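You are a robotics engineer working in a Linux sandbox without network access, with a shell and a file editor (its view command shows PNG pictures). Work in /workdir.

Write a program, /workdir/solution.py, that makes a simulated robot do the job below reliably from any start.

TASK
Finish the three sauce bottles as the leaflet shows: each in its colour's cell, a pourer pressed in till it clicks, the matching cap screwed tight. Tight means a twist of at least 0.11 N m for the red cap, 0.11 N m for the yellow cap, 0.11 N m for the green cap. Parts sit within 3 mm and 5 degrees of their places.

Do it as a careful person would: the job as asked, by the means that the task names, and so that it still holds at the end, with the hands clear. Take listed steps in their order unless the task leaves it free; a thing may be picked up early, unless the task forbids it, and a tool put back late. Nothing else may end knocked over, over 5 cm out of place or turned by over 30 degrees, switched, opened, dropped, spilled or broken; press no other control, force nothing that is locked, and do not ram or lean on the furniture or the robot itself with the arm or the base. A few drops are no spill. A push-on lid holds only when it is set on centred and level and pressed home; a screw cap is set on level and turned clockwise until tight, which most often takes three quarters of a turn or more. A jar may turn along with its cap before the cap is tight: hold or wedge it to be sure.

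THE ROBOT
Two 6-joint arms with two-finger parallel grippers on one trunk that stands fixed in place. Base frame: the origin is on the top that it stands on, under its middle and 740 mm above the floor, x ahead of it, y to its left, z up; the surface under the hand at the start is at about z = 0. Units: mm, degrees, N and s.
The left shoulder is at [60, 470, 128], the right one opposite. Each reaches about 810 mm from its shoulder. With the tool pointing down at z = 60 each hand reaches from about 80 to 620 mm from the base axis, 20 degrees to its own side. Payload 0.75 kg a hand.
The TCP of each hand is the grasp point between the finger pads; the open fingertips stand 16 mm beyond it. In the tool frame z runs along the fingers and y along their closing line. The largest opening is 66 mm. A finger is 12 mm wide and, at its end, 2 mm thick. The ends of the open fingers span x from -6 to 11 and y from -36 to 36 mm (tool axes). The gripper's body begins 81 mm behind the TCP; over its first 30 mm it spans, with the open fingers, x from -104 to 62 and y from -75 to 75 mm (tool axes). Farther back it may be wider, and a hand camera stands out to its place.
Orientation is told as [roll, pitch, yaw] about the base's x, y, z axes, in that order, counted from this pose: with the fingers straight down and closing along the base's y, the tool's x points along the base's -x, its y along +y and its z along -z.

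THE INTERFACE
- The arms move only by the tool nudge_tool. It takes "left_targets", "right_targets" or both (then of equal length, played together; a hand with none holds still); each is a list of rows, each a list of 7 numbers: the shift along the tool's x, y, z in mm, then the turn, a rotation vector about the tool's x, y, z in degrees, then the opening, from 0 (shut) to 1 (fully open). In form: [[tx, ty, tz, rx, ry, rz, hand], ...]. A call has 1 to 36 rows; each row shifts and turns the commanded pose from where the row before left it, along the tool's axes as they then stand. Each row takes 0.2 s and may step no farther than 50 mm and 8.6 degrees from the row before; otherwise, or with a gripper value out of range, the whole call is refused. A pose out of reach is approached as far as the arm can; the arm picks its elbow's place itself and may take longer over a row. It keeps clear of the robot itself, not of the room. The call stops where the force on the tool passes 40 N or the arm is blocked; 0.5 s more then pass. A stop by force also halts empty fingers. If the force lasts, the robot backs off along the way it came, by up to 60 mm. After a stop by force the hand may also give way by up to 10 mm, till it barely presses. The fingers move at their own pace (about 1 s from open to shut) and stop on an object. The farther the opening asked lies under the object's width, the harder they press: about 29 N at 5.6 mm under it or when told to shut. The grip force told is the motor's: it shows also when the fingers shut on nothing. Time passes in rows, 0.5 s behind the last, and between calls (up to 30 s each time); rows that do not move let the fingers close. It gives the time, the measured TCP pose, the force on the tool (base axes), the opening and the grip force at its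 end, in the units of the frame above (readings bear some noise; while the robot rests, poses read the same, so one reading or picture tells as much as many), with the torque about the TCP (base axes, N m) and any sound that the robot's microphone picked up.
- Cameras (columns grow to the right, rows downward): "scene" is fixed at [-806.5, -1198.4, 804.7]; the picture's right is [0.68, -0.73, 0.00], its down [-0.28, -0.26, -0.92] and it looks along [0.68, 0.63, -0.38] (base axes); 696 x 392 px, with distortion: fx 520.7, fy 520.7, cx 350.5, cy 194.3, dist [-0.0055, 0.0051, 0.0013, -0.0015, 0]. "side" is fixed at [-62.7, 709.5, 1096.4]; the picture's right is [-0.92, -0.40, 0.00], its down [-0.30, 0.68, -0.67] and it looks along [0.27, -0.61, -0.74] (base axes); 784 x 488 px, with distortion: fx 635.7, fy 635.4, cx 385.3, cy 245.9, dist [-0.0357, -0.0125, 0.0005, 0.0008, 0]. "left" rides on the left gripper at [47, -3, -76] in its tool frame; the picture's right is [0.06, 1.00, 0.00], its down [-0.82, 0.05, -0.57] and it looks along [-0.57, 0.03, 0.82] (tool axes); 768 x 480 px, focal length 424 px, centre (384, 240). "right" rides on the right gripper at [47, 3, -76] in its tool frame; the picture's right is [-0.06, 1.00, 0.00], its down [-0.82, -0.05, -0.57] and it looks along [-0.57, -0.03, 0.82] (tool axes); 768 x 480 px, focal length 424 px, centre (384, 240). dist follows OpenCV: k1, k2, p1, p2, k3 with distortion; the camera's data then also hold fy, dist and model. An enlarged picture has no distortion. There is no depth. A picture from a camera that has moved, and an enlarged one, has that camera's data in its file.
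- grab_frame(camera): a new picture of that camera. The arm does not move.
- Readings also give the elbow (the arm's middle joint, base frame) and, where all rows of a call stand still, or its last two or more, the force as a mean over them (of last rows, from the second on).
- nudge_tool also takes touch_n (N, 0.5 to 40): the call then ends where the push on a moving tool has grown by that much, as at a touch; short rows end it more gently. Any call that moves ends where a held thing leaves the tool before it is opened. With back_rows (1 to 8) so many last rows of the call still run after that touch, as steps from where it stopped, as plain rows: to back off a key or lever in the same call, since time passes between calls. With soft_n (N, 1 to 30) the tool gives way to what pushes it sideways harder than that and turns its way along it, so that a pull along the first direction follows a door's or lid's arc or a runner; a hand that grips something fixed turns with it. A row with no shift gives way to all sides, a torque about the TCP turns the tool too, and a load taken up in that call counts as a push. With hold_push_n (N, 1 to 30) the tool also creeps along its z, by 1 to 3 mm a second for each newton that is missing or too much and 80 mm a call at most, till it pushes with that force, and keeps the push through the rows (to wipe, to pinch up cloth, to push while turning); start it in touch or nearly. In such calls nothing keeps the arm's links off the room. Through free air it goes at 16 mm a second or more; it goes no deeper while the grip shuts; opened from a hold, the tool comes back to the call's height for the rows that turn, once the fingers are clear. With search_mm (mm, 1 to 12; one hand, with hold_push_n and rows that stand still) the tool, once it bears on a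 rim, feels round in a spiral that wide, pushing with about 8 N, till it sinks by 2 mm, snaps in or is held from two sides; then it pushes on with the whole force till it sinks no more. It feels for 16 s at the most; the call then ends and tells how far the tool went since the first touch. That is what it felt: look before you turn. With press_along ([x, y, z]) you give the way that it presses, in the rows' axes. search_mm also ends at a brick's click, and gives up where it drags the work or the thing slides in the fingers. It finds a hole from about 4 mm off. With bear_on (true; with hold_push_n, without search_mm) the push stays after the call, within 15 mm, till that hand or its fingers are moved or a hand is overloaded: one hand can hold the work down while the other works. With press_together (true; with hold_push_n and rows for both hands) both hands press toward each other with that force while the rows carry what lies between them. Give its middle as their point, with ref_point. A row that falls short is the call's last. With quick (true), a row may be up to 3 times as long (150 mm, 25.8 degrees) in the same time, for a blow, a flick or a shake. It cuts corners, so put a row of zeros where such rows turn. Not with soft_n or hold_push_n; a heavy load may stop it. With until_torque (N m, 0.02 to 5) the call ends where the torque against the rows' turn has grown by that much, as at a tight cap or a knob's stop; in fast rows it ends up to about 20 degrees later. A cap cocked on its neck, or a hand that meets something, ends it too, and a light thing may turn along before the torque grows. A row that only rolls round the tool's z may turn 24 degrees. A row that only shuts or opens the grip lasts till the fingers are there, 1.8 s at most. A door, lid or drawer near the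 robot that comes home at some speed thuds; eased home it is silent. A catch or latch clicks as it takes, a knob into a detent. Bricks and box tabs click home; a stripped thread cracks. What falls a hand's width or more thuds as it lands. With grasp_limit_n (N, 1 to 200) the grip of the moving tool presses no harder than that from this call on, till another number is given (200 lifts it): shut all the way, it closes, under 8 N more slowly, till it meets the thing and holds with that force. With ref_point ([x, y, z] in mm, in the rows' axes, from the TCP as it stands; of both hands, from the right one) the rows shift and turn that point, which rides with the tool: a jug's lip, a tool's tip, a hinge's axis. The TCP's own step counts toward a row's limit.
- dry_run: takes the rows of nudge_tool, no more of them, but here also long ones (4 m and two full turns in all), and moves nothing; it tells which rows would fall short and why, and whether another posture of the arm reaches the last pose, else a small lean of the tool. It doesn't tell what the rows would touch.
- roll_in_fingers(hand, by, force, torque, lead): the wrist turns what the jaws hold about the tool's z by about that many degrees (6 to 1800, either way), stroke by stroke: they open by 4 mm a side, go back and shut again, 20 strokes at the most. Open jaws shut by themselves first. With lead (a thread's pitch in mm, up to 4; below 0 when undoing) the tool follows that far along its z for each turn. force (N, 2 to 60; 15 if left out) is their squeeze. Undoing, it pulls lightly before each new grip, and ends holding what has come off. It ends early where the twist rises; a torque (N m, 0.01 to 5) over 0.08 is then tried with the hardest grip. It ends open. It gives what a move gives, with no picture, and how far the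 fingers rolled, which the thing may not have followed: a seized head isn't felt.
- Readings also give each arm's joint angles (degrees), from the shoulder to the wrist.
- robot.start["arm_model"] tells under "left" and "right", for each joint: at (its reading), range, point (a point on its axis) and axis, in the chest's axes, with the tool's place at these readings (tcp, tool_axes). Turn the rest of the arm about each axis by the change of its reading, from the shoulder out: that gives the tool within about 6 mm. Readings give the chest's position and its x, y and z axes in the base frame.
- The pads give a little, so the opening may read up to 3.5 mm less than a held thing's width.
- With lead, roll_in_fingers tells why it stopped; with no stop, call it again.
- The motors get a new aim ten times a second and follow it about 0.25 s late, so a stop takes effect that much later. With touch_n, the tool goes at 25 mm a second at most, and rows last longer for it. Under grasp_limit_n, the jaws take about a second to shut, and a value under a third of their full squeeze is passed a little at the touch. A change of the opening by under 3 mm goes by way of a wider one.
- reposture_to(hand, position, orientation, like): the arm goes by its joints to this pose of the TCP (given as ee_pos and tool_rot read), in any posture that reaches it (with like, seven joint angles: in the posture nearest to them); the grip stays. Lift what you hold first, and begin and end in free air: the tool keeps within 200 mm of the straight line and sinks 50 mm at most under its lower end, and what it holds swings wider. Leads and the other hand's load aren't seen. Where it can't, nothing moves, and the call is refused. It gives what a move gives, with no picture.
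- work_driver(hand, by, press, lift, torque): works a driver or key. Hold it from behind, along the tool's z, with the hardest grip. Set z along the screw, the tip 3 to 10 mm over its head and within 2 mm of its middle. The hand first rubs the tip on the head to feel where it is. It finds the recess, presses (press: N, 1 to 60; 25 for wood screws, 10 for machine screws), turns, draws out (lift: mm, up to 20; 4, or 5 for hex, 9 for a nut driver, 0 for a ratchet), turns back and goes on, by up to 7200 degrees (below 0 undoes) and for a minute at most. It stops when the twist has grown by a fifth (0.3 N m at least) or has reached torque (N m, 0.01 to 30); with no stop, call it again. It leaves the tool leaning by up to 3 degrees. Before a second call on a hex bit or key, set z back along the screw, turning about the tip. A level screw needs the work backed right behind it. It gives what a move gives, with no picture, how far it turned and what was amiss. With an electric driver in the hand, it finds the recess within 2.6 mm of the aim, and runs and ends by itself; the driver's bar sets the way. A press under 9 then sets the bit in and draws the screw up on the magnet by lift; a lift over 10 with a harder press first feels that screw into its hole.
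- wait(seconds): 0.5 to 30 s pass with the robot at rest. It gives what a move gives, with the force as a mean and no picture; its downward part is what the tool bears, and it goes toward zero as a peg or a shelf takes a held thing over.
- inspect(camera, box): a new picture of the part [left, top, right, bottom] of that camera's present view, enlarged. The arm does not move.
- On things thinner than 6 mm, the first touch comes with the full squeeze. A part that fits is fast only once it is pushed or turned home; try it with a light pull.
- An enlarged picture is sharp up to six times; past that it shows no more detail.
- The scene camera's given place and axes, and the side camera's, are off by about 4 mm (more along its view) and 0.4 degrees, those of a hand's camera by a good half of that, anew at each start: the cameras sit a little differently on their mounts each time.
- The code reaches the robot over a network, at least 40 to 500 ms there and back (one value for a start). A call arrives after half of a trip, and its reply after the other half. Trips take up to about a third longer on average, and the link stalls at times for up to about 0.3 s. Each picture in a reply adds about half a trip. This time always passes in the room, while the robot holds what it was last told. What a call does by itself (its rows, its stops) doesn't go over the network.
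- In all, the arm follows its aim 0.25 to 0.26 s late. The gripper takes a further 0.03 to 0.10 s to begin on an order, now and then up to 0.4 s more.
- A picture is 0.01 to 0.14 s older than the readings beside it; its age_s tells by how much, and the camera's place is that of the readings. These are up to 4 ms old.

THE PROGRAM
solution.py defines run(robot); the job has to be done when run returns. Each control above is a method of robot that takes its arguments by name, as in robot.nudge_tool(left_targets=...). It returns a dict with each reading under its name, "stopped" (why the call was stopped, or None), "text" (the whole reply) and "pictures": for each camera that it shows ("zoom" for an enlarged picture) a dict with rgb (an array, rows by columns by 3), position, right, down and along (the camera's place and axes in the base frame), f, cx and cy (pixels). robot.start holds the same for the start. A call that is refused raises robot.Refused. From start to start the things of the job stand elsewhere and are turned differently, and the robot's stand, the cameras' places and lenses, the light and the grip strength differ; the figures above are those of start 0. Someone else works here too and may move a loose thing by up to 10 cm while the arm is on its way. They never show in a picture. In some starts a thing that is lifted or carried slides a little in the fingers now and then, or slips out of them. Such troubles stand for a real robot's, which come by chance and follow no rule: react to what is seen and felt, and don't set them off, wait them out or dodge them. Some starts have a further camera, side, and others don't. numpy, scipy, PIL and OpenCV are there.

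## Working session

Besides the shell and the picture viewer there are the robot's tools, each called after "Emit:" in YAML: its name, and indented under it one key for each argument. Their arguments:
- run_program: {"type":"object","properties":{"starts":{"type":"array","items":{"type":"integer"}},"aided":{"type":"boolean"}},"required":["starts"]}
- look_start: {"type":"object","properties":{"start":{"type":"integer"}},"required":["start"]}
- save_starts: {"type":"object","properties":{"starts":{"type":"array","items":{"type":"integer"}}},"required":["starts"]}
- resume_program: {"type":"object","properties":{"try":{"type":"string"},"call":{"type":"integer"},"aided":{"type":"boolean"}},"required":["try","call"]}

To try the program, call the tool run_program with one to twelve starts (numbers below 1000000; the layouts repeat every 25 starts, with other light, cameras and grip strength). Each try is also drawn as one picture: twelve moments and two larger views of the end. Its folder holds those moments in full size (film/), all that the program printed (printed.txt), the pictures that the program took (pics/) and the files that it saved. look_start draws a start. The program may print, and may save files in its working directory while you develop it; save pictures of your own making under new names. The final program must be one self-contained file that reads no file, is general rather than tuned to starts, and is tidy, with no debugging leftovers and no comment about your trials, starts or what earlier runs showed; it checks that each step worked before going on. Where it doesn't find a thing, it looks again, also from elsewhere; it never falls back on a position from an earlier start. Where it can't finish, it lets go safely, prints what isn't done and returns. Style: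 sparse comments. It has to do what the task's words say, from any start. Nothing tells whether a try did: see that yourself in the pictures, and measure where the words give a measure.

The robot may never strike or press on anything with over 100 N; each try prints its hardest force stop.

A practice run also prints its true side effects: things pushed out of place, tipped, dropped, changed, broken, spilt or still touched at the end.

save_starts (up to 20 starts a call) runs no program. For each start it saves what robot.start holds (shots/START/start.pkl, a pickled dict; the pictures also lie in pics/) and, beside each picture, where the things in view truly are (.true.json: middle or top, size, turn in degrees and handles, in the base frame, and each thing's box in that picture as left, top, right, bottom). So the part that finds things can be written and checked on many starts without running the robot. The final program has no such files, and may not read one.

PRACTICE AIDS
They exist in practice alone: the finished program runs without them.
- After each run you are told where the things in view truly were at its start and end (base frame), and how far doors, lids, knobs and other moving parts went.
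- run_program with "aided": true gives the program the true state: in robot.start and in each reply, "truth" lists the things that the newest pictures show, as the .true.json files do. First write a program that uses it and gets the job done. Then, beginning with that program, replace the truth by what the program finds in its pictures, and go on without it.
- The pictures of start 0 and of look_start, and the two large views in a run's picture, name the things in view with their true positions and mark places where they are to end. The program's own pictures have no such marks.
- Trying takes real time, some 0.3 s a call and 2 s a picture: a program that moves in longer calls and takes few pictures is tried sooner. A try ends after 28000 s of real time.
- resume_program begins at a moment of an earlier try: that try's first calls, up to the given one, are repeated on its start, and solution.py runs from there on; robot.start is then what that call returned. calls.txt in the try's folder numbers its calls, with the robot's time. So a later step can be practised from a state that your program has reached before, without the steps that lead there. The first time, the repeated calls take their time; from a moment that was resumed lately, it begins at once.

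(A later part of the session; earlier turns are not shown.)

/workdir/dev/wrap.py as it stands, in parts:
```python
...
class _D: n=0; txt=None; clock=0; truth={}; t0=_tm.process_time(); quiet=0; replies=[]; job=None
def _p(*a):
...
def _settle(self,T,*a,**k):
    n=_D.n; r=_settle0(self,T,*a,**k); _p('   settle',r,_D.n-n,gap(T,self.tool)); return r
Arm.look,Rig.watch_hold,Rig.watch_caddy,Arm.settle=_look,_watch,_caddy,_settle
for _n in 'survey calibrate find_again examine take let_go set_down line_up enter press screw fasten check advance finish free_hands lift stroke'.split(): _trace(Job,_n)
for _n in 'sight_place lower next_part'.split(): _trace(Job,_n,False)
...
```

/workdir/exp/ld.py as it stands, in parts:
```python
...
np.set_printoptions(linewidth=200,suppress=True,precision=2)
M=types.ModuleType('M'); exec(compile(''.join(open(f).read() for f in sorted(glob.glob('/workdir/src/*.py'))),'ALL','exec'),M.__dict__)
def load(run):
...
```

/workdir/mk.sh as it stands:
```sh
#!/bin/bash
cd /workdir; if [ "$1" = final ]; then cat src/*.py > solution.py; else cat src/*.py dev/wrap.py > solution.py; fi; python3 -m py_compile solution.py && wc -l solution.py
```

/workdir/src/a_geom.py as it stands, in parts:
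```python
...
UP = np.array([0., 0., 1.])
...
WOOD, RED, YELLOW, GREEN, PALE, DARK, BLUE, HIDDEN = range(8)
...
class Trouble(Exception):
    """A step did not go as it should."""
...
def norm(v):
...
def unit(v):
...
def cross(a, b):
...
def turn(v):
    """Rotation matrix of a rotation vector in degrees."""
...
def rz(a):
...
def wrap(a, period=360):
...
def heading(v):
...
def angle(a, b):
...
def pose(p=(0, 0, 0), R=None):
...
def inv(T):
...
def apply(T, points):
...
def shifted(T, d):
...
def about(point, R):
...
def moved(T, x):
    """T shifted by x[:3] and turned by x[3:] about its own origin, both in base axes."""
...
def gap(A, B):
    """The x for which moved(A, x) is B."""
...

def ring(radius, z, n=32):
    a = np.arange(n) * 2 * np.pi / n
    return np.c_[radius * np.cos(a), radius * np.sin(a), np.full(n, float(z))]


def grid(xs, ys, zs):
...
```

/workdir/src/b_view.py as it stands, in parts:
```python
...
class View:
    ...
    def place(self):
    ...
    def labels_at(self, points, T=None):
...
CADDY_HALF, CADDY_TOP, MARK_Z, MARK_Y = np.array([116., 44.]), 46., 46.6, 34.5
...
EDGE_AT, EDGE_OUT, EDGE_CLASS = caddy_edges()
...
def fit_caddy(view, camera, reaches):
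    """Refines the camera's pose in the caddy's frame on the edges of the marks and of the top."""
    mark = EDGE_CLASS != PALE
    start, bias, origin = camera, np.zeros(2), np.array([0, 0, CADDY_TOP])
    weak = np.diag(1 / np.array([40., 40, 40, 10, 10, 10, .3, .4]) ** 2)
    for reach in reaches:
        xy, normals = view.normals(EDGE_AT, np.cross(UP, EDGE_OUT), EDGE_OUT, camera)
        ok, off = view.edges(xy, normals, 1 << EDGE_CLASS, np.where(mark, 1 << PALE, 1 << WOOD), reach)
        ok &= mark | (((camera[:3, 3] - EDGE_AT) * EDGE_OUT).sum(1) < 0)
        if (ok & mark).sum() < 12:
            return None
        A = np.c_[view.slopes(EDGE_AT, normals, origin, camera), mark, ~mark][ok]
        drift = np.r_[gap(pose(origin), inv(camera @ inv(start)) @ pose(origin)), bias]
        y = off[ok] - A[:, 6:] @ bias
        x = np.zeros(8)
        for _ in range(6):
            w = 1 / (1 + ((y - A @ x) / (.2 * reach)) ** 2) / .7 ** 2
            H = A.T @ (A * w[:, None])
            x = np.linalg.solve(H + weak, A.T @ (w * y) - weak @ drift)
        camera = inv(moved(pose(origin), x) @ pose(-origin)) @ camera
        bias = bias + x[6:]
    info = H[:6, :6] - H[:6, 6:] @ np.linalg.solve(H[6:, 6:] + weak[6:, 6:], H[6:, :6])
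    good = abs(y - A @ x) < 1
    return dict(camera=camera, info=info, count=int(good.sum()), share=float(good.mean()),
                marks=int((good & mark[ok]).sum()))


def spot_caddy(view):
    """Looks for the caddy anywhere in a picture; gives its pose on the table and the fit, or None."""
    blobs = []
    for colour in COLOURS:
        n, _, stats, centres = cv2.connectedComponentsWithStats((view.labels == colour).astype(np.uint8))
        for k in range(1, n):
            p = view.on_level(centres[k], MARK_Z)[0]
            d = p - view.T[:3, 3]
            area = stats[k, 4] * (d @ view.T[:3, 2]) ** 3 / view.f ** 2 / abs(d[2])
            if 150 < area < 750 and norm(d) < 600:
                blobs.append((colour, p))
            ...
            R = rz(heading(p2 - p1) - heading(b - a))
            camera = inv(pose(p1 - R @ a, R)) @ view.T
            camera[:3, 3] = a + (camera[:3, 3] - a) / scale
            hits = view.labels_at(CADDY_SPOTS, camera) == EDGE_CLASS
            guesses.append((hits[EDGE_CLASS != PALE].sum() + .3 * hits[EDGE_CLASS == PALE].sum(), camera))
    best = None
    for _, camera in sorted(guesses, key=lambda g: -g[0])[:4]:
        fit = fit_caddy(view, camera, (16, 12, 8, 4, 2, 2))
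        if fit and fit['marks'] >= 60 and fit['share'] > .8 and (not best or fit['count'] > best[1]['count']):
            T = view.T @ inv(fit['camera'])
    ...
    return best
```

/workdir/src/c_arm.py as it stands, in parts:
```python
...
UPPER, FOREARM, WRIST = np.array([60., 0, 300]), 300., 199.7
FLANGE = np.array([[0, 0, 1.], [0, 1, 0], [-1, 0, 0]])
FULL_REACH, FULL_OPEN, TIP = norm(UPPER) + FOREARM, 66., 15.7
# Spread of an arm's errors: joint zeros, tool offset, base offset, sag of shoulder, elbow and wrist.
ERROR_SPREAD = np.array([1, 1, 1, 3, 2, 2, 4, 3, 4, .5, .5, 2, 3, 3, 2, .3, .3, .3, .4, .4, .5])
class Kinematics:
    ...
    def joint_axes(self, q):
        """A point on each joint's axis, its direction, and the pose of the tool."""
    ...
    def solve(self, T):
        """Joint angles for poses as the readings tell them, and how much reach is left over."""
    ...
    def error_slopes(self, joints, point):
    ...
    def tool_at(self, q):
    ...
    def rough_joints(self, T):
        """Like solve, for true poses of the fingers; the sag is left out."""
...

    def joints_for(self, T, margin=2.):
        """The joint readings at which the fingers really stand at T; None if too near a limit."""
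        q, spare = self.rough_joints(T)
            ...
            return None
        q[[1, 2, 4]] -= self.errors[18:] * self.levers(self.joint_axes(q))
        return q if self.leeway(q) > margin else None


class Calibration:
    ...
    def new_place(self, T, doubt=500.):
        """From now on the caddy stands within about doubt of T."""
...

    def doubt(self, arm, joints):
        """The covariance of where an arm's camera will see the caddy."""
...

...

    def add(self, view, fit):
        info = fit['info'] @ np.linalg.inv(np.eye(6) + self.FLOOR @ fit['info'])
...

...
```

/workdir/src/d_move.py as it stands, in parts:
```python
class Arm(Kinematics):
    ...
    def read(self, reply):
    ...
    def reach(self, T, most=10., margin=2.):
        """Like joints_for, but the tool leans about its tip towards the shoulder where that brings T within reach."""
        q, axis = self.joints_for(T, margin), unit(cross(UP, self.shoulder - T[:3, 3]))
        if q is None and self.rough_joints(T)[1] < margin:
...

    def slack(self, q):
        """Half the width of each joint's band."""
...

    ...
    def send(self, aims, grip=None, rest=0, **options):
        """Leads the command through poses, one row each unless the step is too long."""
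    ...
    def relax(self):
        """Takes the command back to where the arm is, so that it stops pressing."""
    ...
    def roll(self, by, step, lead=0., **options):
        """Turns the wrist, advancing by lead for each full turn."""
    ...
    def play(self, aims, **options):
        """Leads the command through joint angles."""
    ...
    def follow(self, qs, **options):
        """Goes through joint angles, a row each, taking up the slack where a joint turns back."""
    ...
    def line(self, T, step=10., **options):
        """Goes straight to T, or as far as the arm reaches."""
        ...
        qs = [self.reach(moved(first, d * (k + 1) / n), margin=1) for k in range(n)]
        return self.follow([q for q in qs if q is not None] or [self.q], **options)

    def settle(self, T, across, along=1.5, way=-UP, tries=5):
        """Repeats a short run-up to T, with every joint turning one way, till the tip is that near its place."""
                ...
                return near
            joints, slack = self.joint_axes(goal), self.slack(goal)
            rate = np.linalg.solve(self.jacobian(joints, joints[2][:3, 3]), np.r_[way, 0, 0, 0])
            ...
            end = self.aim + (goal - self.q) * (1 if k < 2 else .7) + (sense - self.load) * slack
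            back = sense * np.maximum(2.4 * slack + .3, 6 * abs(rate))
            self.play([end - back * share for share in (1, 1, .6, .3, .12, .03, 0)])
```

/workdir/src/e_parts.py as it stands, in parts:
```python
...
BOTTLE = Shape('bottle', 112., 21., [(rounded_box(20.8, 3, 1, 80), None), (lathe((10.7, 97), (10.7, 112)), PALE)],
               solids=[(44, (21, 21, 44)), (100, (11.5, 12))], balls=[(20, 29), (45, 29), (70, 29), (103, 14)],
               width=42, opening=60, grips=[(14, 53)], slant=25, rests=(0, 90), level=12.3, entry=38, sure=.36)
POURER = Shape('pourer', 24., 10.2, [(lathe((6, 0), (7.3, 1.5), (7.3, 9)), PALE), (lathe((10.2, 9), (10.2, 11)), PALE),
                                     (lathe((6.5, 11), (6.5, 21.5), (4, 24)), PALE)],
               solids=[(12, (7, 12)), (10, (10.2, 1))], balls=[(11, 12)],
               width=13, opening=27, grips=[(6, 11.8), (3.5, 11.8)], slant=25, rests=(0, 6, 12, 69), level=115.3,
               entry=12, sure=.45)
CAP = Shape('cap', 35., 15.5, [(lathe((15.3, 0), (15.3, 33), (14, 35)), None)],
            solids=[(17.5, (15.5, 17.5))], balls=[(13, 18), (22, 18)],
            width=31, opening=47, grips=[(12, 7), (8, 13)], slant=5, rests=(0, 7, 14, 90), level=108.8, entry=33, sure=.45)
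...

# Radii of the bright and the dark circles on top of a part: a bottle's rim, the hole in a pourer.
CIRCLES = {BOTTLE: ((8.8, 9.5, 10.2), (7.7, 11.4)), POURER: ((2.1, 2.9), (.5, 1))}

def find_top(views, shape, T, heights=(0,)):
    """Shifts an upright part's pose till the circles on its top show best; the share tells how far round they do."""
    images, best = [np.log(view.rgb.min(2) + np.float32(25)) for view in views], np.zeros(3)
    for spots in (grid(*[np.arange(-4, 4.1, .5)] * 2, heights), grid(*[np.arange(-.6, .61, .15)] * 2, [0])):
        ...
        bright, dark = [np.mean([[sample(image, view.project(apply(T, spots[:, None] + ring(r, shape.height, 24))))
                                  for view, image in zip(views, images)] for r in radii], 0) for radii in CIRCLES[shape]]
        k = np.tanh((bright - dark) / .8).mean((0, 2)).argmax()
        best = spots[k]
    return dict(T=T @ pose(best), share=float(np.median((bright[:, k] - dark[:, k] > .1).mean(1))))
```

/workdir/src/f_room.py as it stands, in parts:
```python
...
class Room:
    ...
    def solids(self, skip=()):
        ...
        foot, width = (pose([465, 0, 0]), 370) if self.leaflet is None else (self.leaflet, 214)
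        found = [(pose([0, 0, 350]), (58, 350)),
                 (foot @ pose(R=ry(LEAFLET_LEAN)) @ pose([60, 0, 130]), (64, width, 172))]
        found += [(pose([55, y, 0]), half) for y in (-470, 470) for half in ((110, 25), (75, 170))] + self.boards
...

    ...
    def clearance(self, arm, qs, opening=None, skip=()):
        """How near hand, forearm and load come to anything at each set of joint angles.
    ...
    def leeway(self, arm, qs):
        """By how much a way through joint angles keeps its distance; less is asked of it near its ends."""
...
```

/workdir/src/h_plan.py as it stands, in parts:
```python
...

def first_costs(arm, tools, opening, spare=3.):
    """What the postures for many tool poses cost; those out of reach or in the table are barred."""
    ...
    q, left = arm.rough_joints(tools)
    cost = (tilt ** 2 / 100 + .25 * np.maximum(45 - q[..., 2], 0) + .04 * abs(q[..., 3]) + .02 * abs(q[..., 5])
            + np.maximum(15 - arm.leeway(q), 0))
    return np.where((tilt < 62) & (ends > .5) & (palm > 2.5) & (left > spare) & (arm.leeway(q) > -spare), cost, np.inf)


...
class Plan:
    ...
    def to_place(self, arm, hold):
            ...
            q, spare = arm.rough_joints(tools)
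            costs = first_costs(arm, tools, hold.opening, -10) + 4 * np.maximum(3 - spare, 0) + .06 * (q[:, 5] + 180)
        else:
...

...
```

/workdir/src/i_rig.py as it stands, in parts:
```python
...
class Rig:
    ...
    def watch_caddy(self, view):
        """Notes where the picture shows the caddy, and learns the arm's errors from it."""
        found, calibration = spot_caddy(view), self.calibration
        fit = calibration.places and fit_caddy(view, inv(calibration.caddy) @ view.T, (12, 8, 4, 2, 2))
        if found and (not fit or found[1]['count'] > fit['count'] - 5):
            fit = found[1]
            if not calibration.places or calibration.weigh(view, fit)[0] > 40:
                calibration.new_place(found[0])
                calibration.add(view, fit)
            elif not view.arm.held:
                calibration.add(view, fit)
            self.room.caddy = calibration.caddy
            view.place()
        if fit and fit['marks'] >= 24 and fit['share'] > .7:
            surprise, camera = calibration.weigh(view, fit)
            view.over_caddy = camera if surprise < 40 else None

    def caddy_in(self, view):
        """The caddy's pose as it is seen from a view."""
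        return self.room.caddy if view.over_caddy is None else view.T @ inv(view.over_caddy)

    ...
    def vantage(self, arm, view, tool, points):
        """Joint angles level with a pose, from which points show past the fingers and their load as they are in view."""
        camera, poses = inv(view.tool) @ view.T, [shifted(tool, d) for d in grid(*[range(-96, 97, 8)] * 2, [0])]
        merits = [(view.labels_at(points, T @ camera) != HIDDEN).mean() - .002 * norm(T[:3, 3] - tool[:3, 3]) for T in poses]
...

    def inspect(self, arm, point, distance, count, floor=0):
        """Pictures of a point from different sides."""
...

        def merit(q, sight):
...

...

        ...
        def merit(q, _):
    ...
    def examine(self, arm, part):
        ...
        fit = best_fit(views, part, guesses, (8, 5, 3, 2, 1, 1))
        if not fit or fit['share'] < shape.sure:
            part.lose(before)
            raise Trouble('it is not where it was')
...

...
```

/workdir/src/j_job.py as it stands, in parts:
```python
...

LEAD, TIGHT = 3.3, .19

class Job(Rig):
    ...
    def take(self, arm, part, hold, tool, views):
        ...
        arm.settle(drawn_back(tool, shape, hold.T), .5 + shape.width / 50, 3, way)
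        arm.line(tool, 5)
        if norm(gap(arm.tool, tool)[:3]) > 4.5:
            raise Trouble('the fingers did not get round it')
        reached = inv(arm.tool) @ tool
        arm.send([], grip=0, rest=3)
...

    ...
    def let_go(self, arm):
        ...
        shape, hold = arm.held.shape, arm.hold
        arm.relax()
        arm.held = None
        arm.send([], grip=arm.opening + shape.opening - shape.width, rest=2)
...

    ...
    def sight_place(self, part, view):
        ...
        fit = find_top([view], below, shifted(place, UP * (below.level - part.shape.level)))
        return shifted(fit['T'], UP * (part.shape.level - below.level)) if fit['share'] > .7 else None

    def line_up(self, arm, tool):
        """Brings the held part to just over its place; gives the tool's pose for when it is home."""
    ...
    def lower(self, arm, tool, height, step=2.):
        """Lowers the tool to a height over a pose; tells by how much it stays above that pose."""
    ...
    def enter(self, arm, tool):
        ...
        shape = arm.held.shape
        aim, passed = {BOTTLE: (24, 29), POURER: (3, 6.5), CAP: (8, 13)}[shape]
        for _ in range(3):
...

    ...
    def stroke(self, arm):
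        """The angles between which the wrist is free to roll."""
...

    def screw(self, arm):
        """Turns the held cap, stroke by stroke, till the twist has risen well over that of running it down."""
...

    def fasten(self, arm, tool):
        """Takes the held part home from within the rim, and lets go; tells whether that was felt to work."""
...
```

```bash
cd /workdir && grep -h 'best ' runs/012_start*/out.txt | awk '{print $4,$5}' | tr -d "(',"| sort | tr '\n' ' '; echo; grep -h 'fit  ' runs/012_start*/out.txt | awk '{print $4,$5,$7,$9}' | sort | awk '{k=$1" "$2; a[k]=a[k]" "$3"/"$4} END{for(k in a) print k,a[k]}' | cut -c1-600; grep -h ' top ' runs/012_start*/out.txt | awk '{print $4,$6}' | sort | uniq -c | tr '\n' ' '; echo; grep -h ' settle ' runs/012_start*/out.txt | awk '{print $4,$5}' | sort | uniq -c; grep -h '< lower' runs/012_start*/out.txt | awk '{printf "%s ",$5}'
```

```text
bottle 0.33 bottle 0.39 bottle 0.48 bottle 0.51 bottle 0.53 bottle 0.53 bottle 0.54 bottle 0.57 bottle 0.59 bottle 0.61 bottle 0.62 bottle 0.63 bottle 0.66 bottle 0.68 bottle 0.69 bottle 0.72 bottle 0.73 cap 0.84 cap 0.84 cap 0.85 cap 0.85 cap 0.85 cap 0.85 cap 0.86 cap 0.87 cap 0.87 cap 0.88 cap 0.88 cap 0.88 cap 0.88 cap 0.90 pourer 0.70 pourer 0.75 pourer 0.75 pourer 0.75 pourer 0.76 pourer 0.76 pourer 0.77 pourer 0.77 pourer 0.77 pourer 0.77 pourer 0.77 pourer 0.77 pourer 0.78 
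bottle 3  0.38/0.43 0.38/0.43 0.38/0.44 0.39/0.18 0.40/0.19 0.41/0.21 0.41/0.34 0.41/0.35 0.41/0.35 0.42/0.38 0.42/0.57 0.43/0.38 0.43/0.38 0.43/0.58 0.43/0.61 0.44/0.58 0.44/0.60 0.44/0.61 0.47/0.36 0.47/0.36 0.47/0.37 0.50/0.26 0.50/0.27 0.50/0.27 0.51/0.45 0.51/0.47 0.52/0.46 0.53/0.34 0.54/0.36 0.55/0.35 0.56/0.57 0.56/0.58 0.56/0.59 0.57/0.67 0.58/0.68 0.58/0.68
pourer 4  0.73/0.73 0.74/0.63 0.76/0.71 0.77/0.71 0.78/0.74 0.78/0.76 0.79/0.72 0.79/0.79 0.80/0.74 0.80/0.78 0.81/0.75 0.82/0.77 0.82/0.78
bottle 4  0.44/0.58 0.48/0.50 0.49/0.34 0.50/0.40 0.53/0.54 0.55/0.58 0.57/0.52 0.58/0.44 0.61/0.55 0.65/0.63 0.68/0.58 0.68/0.60 0.68/0.63 0.75/0.74
cap 3  0.56/0.51 0.57/0.52 0.57/0.53 0.57/0.53 0.57/0.53 0.58/0.53 0.59/0.59 0.59/0.61 0.60/0.60 0.62/0.59 0.62/0.60 0.63/0.63 0.63/0.64 0.64/0.59 0.64/0.63 0.67/0.70 0.68/0.67 0.68/0.67 0.68/0.70 0.68/0.70 0.68/0.72 0.69/0.67 0.69/0.71 0.69/0.72 0.69/0.72 0.69/0.72 0.69/0.74 0.71/0.76 0.72/0.78 0.72/0.78 0.81/0.79 0.82/0.81 0.82/0.81
cap 4  0.84/0.77 0.84/0.77 0.84/0.81 0.85/0.80 0.85/0.80 0.85/0.81 0.87/0.79 0.87/0.81 0.87/0.81 0.87/0.83 0.87/0.84 0.88/0.82 0.89/0.84 0.90/0.83
      1 bottle 0.12       1 bottle 0.29       1 bottle 0.50       1 bottle 0.67       1 bottle 0.83       2 bottle 0.88       5 bottle 0.92       6 bottle 0.96       9 bottle 1.00       1 pourer 0.46       1 pourer 0.50       1 pourer 0.92      36 pourer 1.00 
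      8 False 5
     26 True 1
     18 True 2
     14 True 3
      8 True 4
      5 True 5
24.31 0.71 19.77 0.23 23.86 0.42 4.80 1.77 3.27 10.28 15.09 7.30 9.17 24.29 0.25 24.06 0.34 25.06 0.24 2.99 1.76 4.12 10.09 8.40 15.97 7.85 24.50 0.19 25.38 -0.05 25.12 0.14 9.19 1.71 3.38 4.33 8.68 7.40 8.05 23.51 0.47 24.71 0.47 22.94 0.46 4.70 3.49 3.79 8.78 7.45 31.41 18.83 17.75 12.44 
```

```bash
cd /workdir && cat > ed.py <<'EOF'
def sub(f,a,b,n=1):
    f=f if '/' in f else [x for x in __import__('glob').glob('/workdir/src/*.py') if x.split('/')[-1].startswith(f)][0]
    s=open(f).read(); assert s.count(a)>=1,(f,a); assert n==0 or s.count(a)==1,('many',f,a); open(f,'w').write(s.replace(a,b))
def cut(f,a,b,new):
    """replace from the start of a up to (not including) b"""
    f=f if '/' in f else [x for x in __import__('glob').glob('/workdir/src/*.py') if x.split('/')[-1].startswith(f)][0]
    s=open(f).read(); i=s.index(a); j=s.index(b,i) if b else len(s); open(f,'w').write(s[:i]+new+s[j:])
EOF
python3 - <<'EOF'
from ed import *
sub('b','''    good = abs(y - A @ x) < 1
    return dict(camera=camera, info=info, count=int(good.sum()), share=float(good.mean()),
                marks=int((good & mark[ok]).sum()))
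''','''    good = abs(y - A @ x) < 1
    rows = np.bincount(EDGE_AT[ok][good & mark[ok], 1] > 0, minlength=2)
    return dict(camera=camera, info=info, count=good.sum(), fair=rows.sum() >= 24 and good.mean() > .7,
                whole=rows.sum() >= 60 and rows.min() >= 16 and good.mean() > .8)
''')
cut('b','def spot_caddy','    blobs = []','''def spot_caddy(view):
    """Looks for the caddy anywhere in a picture; gives the fit, or None."""
''')
cut('b',"        if fit and fit['marks'] >= 60",None,'''        if fit and fit['whole'] and (not best or fit['count'] > best['count']):
            T = view.T @ inv(fit['camera'])
            if angle(T[:3, 2], UP) < 12 and abs(fit['camera'][2, 3] - view.T[2, 3]) < 35:
                best = fit
    return best


''')
cut('c','    def doubt(self','    def add(self','''    def doubt(self, arm, joints, caddy):
        """The covariance of where an arm's camera will see the caddy."""
        n, i = len(ERROR_SPREAD), self.arms.index(arm)
        A = np.zeros((6, len(self.covariance)))
        A[:, i * n:i * n + n] = arm.error_slopes(joints, caddy[:3, 3] + UP * CADDY_TOP)
        A[[0, 1, 5], [-3, -2, -1]] = -1
        return A @ self.covariance @ A.T

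    def gain(self, arm, q):
        """How much a sighting at these joint angles would tell."""
        return np.linalg.slogdet(self.doubt(arm, arm.joint_axes(q), self.caddy) + 4 * self.FLOOR)[1]

    def weigh(self, view, fit, anywhere=False):
        """How surprising a sighting is, and the camera's likeliest pose in the caddy's frame."""
        caddy = on_table(view.T @ inv(fit['camera'])) if anywhere else self.caddy
        top, axes, expected = pose(UP * CADDY_TOP), np.kron(np.eye(2), caddy[:3, :3]), inv(caddy) @ view.T
        r = gap(top, expected @ inv(fit['camera']) @ top)
        doubt = axes.T @ self.doubt(view.arm, view.joints, caddy) @ axes + 16 * self.FLOOR
        doubt += anywhere * np.diag([400, 400, 0, 0, 0, 100])
        pull = np.linalg.solve(np.eye(6) + fit['info'] @ doubt, fit['info'] @ r)
        return r @ pull, top @ inv(moved(top, doubt @ pull)) @ expected

''')
sub('a','''def ring(radius''','''def on_table(T):
    return pose(T[:3, 3] * [1, 1, 0], rz(heading(T[:3, 0])))


def ring(radius''')
cut('i','        found, calibration = spot_caddy','    def caddy_in','''        found, calibration = spot_caddy(view), self.calibration
        fit = calibration.places and fit_caddy(view, inv(calibration.caddy) @ view.T, (12, 8, 4, 2, 2))
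        if found and (not fit or found['count'] > fit['count'] + 10):
            fit = found
        if fit and fit['whole']:
            if not calibration.places or calibration.weigh(view, fit)[0] > 40 > 2 * calibration.weigh(view, fit, True)[0]:
                calibration.new_place(on_table(view.T @ inv(fit['camera'])))
                calibration.add(view, fit)
            elif not view.arm.held and calibration.weigh(view, fit)[0] < 40:
                calibration.add(view, fit)
            self.room.caddy = calibration.caddy
            view.place()
        if fit and fit['fair']:
            surprise, camera = calibration.weigh(view, fit)
            view.over_caddy = camera if surprise < 40 else None

''')
cut('c','    def joints_for','        q[[1, 2, 4]] -=','''    def joints_for(self, T, margin=2., spare=25.):
        """The joint readings at which the fingers really stand at T; None if too near a limit or the full reach."""
        q, left = self.rough_joints(T)
        if left < spare:
            return None
''')
sub('c','FULL_REACH, FULL_OPEN, TIP = norm(UPPER) + FOREARM, 66., 15.7','FULL_REACH, SPARE, FULL_OPEN, TIP = norm(UPPER) + FOREARM, 12., 66., 15.7')
cut('d','        q, axis = self.joints_for(T, margin)','    def slack','''        axis = unit(cross(UP, self.shoulder - T[:3, 3]))
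        leans = (about(apply(T, self.tip), turn(axis * lean)) @ T for lean in np.arange(0, most, .3))
        return self.joints_for(next((T for T in leans if self.rough_joints(T)[1] >= SPARE), T), margin, SPARE)

''')
sub('d','''        return self.follow([q for q in qs if q is not None] or [self.q], **options)
''','''        qs = np.array([q for q in qs if q is not None] or [self.q])
        qs[:, 1] = np.clip(qs[:, 1], *sorted([self.q[1], qs[-1, 1]]))
        return self.follow(qs, **options)
''')
cut('d','    def settle','            joints, slack = self.joint_axes(goal)','''    def settle(self, T, across, along=1.5, way=-UP):
        """Repeats a short run-up to T, with every joint turning one way, till the tip is about that near its place."""
        goal = self.reach(T, margin=1)
        if goal is None:
            raise Trouble('out of reach')
        T = self.tool_at(goal)
        for k, ease in enumerate([1, 1, 1, 1.2, 1.4, 1.6, 1.8, 2.1, 2.5, 3]):
            miss = (apply(T, self.tip) - apply(self.tool, self.tip)) / ease
            if norm(cross(miss, way)) < across and abs(miss @ way) < along and norm(gap(self.tool, T)[3:]) < 1.2 * ease:
                return
''')
sub('d','''            self.play([end - back * share for share in (1, 1, .6, .3, .12, .03, 0)])
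''','''            self.play([end - back * share for share in (1, 1, .6, .3, .12, .03, 0)])
        raise Trouble('the hand does not come to rest where it should')
''')
sub('d','np.maximum(2.4 * slack + .3, 6 * abs(rate))','np.maximum(2.4 * slack + .3, np.minimum(6 * abs(rate), 2))')
sub('e','''# Radii of the bright and the dark circles on top of a part: a bottle's rim, the hole in a pourer.
CIRCLES = {BOTTLE: ((8.8, 9.5, 10.2), (7.7, 11.4)), POURER: ((2.1, 2.9), (.5, 1))}''','''# On top of a part (a bottle's rim, the hole in a pourer): radii of bright circles, of dark ones, and the least contrast.
CIRCLES = {BOTTLE: ((8.8, 9.5, 10.2), (7.7, 11.4), .08), POURER: ((2.1, 2.9), (.5, 1), .3)}''')
sub('e','''    images, best = [np.log''','''    *circles, least = CIRCLES[shape]
    images, best = [np.log''')
sub('e','for radii in CIRCLES[shape]]','for radii in circles]')
sub('e','dark[:, k] > .1)','dark[:, k] > least)')
sub('f','''        found = [(pose([0, 0, 350]), (58, 350)),
                 (foot''','''        found = [(pose(), (58, 75)), (pose(), (38, 130)), (pose([-10, 0, 0]), (28, 700)),
                 (foot''')
sub('h','def first_costs(arm, tools, opening, spare=3.):','def first_costs(arm, tools, opening, spare=SPARE):')
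sub('h','.25 * np.maximum(45 - q[..., 2], 0)','np.maximum(48 - q[..., 2], 0)')
sub('h','(arm.leeway(q) > -spare)','(arm.leeway(q) > -3)')
sub('h','first_costs(arm, tools, hold.opening, -10) + 4 * np.maximum(3 - spare, 0)','first_costs(arm, tools, hold.opening, -10) + 8 * np.maximum(22 - spare, 0)')
sub('h','np.where((tilt < 62) & (ends > .5) & (palm > 2.5) & (left > spare) & (arm.leeway(q) > -3), cost, np.inf)','np.where((tilt < 62) & (ends > .5) & (palm > 2.5) & (left > spare) & (leeway > -3), cost, np.inf)')
sub('h','''    cost = (tilt ** 2 / 100''','''    leeway = arm.leeway(np.where(np.arange(6) == 2, np.maximum(q, 30), q))
    cost = (tilt ** 2 / 100''')
sub('h','np.maximum(15 - arm.leeway(q), 0)','np.maximum(15 - leeway, 0)')
cut('i','        camera, poses = inv(view.tool)','    def inspect','''        def merit(q):
            T = arm.tool_at(q)
            return (view.labels_at(points, T @ inv(view.tool) @ view.T) != HIDDEN).mean() - .002 * norm(gap(T, tool))

        qs = [arm.reach(shifted(tool, d), 15) for d in grid(*[range(-96, 97, 12)] * 2, [0])]
        qs = sorted((q for q in qs if q is not None), key=merit, reverse=True)
        return next((q for q in qs if self.room.clearance(arm, [q])[0] > 12), None)

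''')
sub('i','''        if not fit or fit['share'] < shape.sure:
''','''        if not fit or fit['share'] < shape.sure * (.7 if norm(apply(fit['T'], shape.middle) - before) < 4 else 1):
''')
sub('j','''        arm.line(tool, 5)
        if norm(gap''','''        arm.line(tool, 5)
        if 2.5 < gap(arm.tool, tool)[:3] @ way < 12:
            arm.line(tool, 3)
        if norm(gap''')
sub('j','''        return shifted(fit['T'], UP * (part.shape.level - below.level)) if fit['share'] > .7 else None
''','''        seen = shifted(fit['T'], UP * (part.shape.level - below.level))
        return seen if fit['share'] > (.7 if below is BOTTLE else .9) and norm(gap(place, seen)[:3]) < 4 else None
''')
cut('j','        aim, passed = {BOTTLE','            arm.relax()\n            arm.line(shifted(tool, UP * (shape.entry + 15)), 5)','''        aim, low, high = {BOTTLE: (24, -9, 29), POURER: (3, -9, 6.5), CAP: (1, 3.5, 12)}[shape]
        for _ in range(3):
            tool = self.line_up(arm, tool)
            height = self.lower(arm, tool, aim)
            if height > high:
                height = self.lower(arm, tool, max(aim, height - 9))
            if low < height <= high:
                return tool
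''')
cut('j','    def screw','    def fasten','''    def tighten(self, arm, idle):
        """Turns on by small steps; tells whether the cap holds against a twist well over the idle one."""
        twists = []
        for _ in range(12):
            arm.roll(1.5, 1, rest=1)
            twists.append(arm.twist - idle)
            if len(twists) > 1 and np.mean(twists[-2:]) > TIGHT + .08:
                return True
            if len(twists) > 3 and np.mean(twists[-2:]) < .05:
                return False
        return np.mean(twists[-5:]) > TIGHT

    def screw(self, arm):
        """Turns the held cap down, stroke by stroke, till it is tight."""
        (low, high), idle, turned = self.stroke(arm), [], 0
        while turned < 1500:
            if arm.q[5] > high - 35:
                arm.send([], grip=CAP.opening - 5, rest=2)
                arm.roll(low - arm.q[5], 8)
                idle.append(-arm.twist)
                arm.send([], grip=0, rest=3)
            before, usual = arm.q[5], np.median(idle or [.1])
            stopped = arm.roll(min(high - 20 - before, 100), 5, LEAD, until_torque=.1)['stopped']
            turned += max(arm.q[5] - before, 10)
            if not stopped and arm.twist < usual + .08:
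                idle.append(arm.twist)
            elif self.tighten(arm, usual):
                return True
        return False

''')
sub('j','LEAD, TIGHT = 3.3, .19','LEAD, TIGHT = 3.3, .16')
f='/workdir/dev/wrap.py'
sub(f,"_p('   settle',r,_D.n-n","_p('   settle',_D.n-n")
sub(f,"screw fasten","screw tighten fasten")
EOF
./mk.sh; python3 - <<'EOF'
import sys; sys.path.insert(0,'/workdir/exp')
from ld import *
import json
ims=[]
for s in (0,7,12,21,30,38):
    j=json.load(open(f'/workdir/shots/{s}/pics/000_scene.json')); im=cv2.imread(f'/workdir/shots/{s}/pics/000_scene.png')
    R=np.array([j['right'],j['down'],j['along']]); f=j.get('f',j.get('fx'))
    def pr(P): d=(P-j['position'])@R.T; return (d[:,:2]/d[:,2:]*f+[j['cx'],j['cy']])
    for z in range(0,501,50):
        for p in pr(M.ring(58 if z<75 else 38 if z<130 else 28,z,12)-[10*(z>130),0,0]): cv2.circle(im,(int(p[0]),int(p[1])),1,(255,255,0),-1)
    c=pr(np.array([[0,0,250.]]))[0].astype(int); a=int(np.clip(c[0]-110,0,im.shape[1]-220)); ims.append(cv2.resize(im[:,a:a+220],(220,392)))
cv2.imwrite('/workdir/v/a.jpg',np.hstack(ims))
EOF
```

```text
2027 solution.py
```

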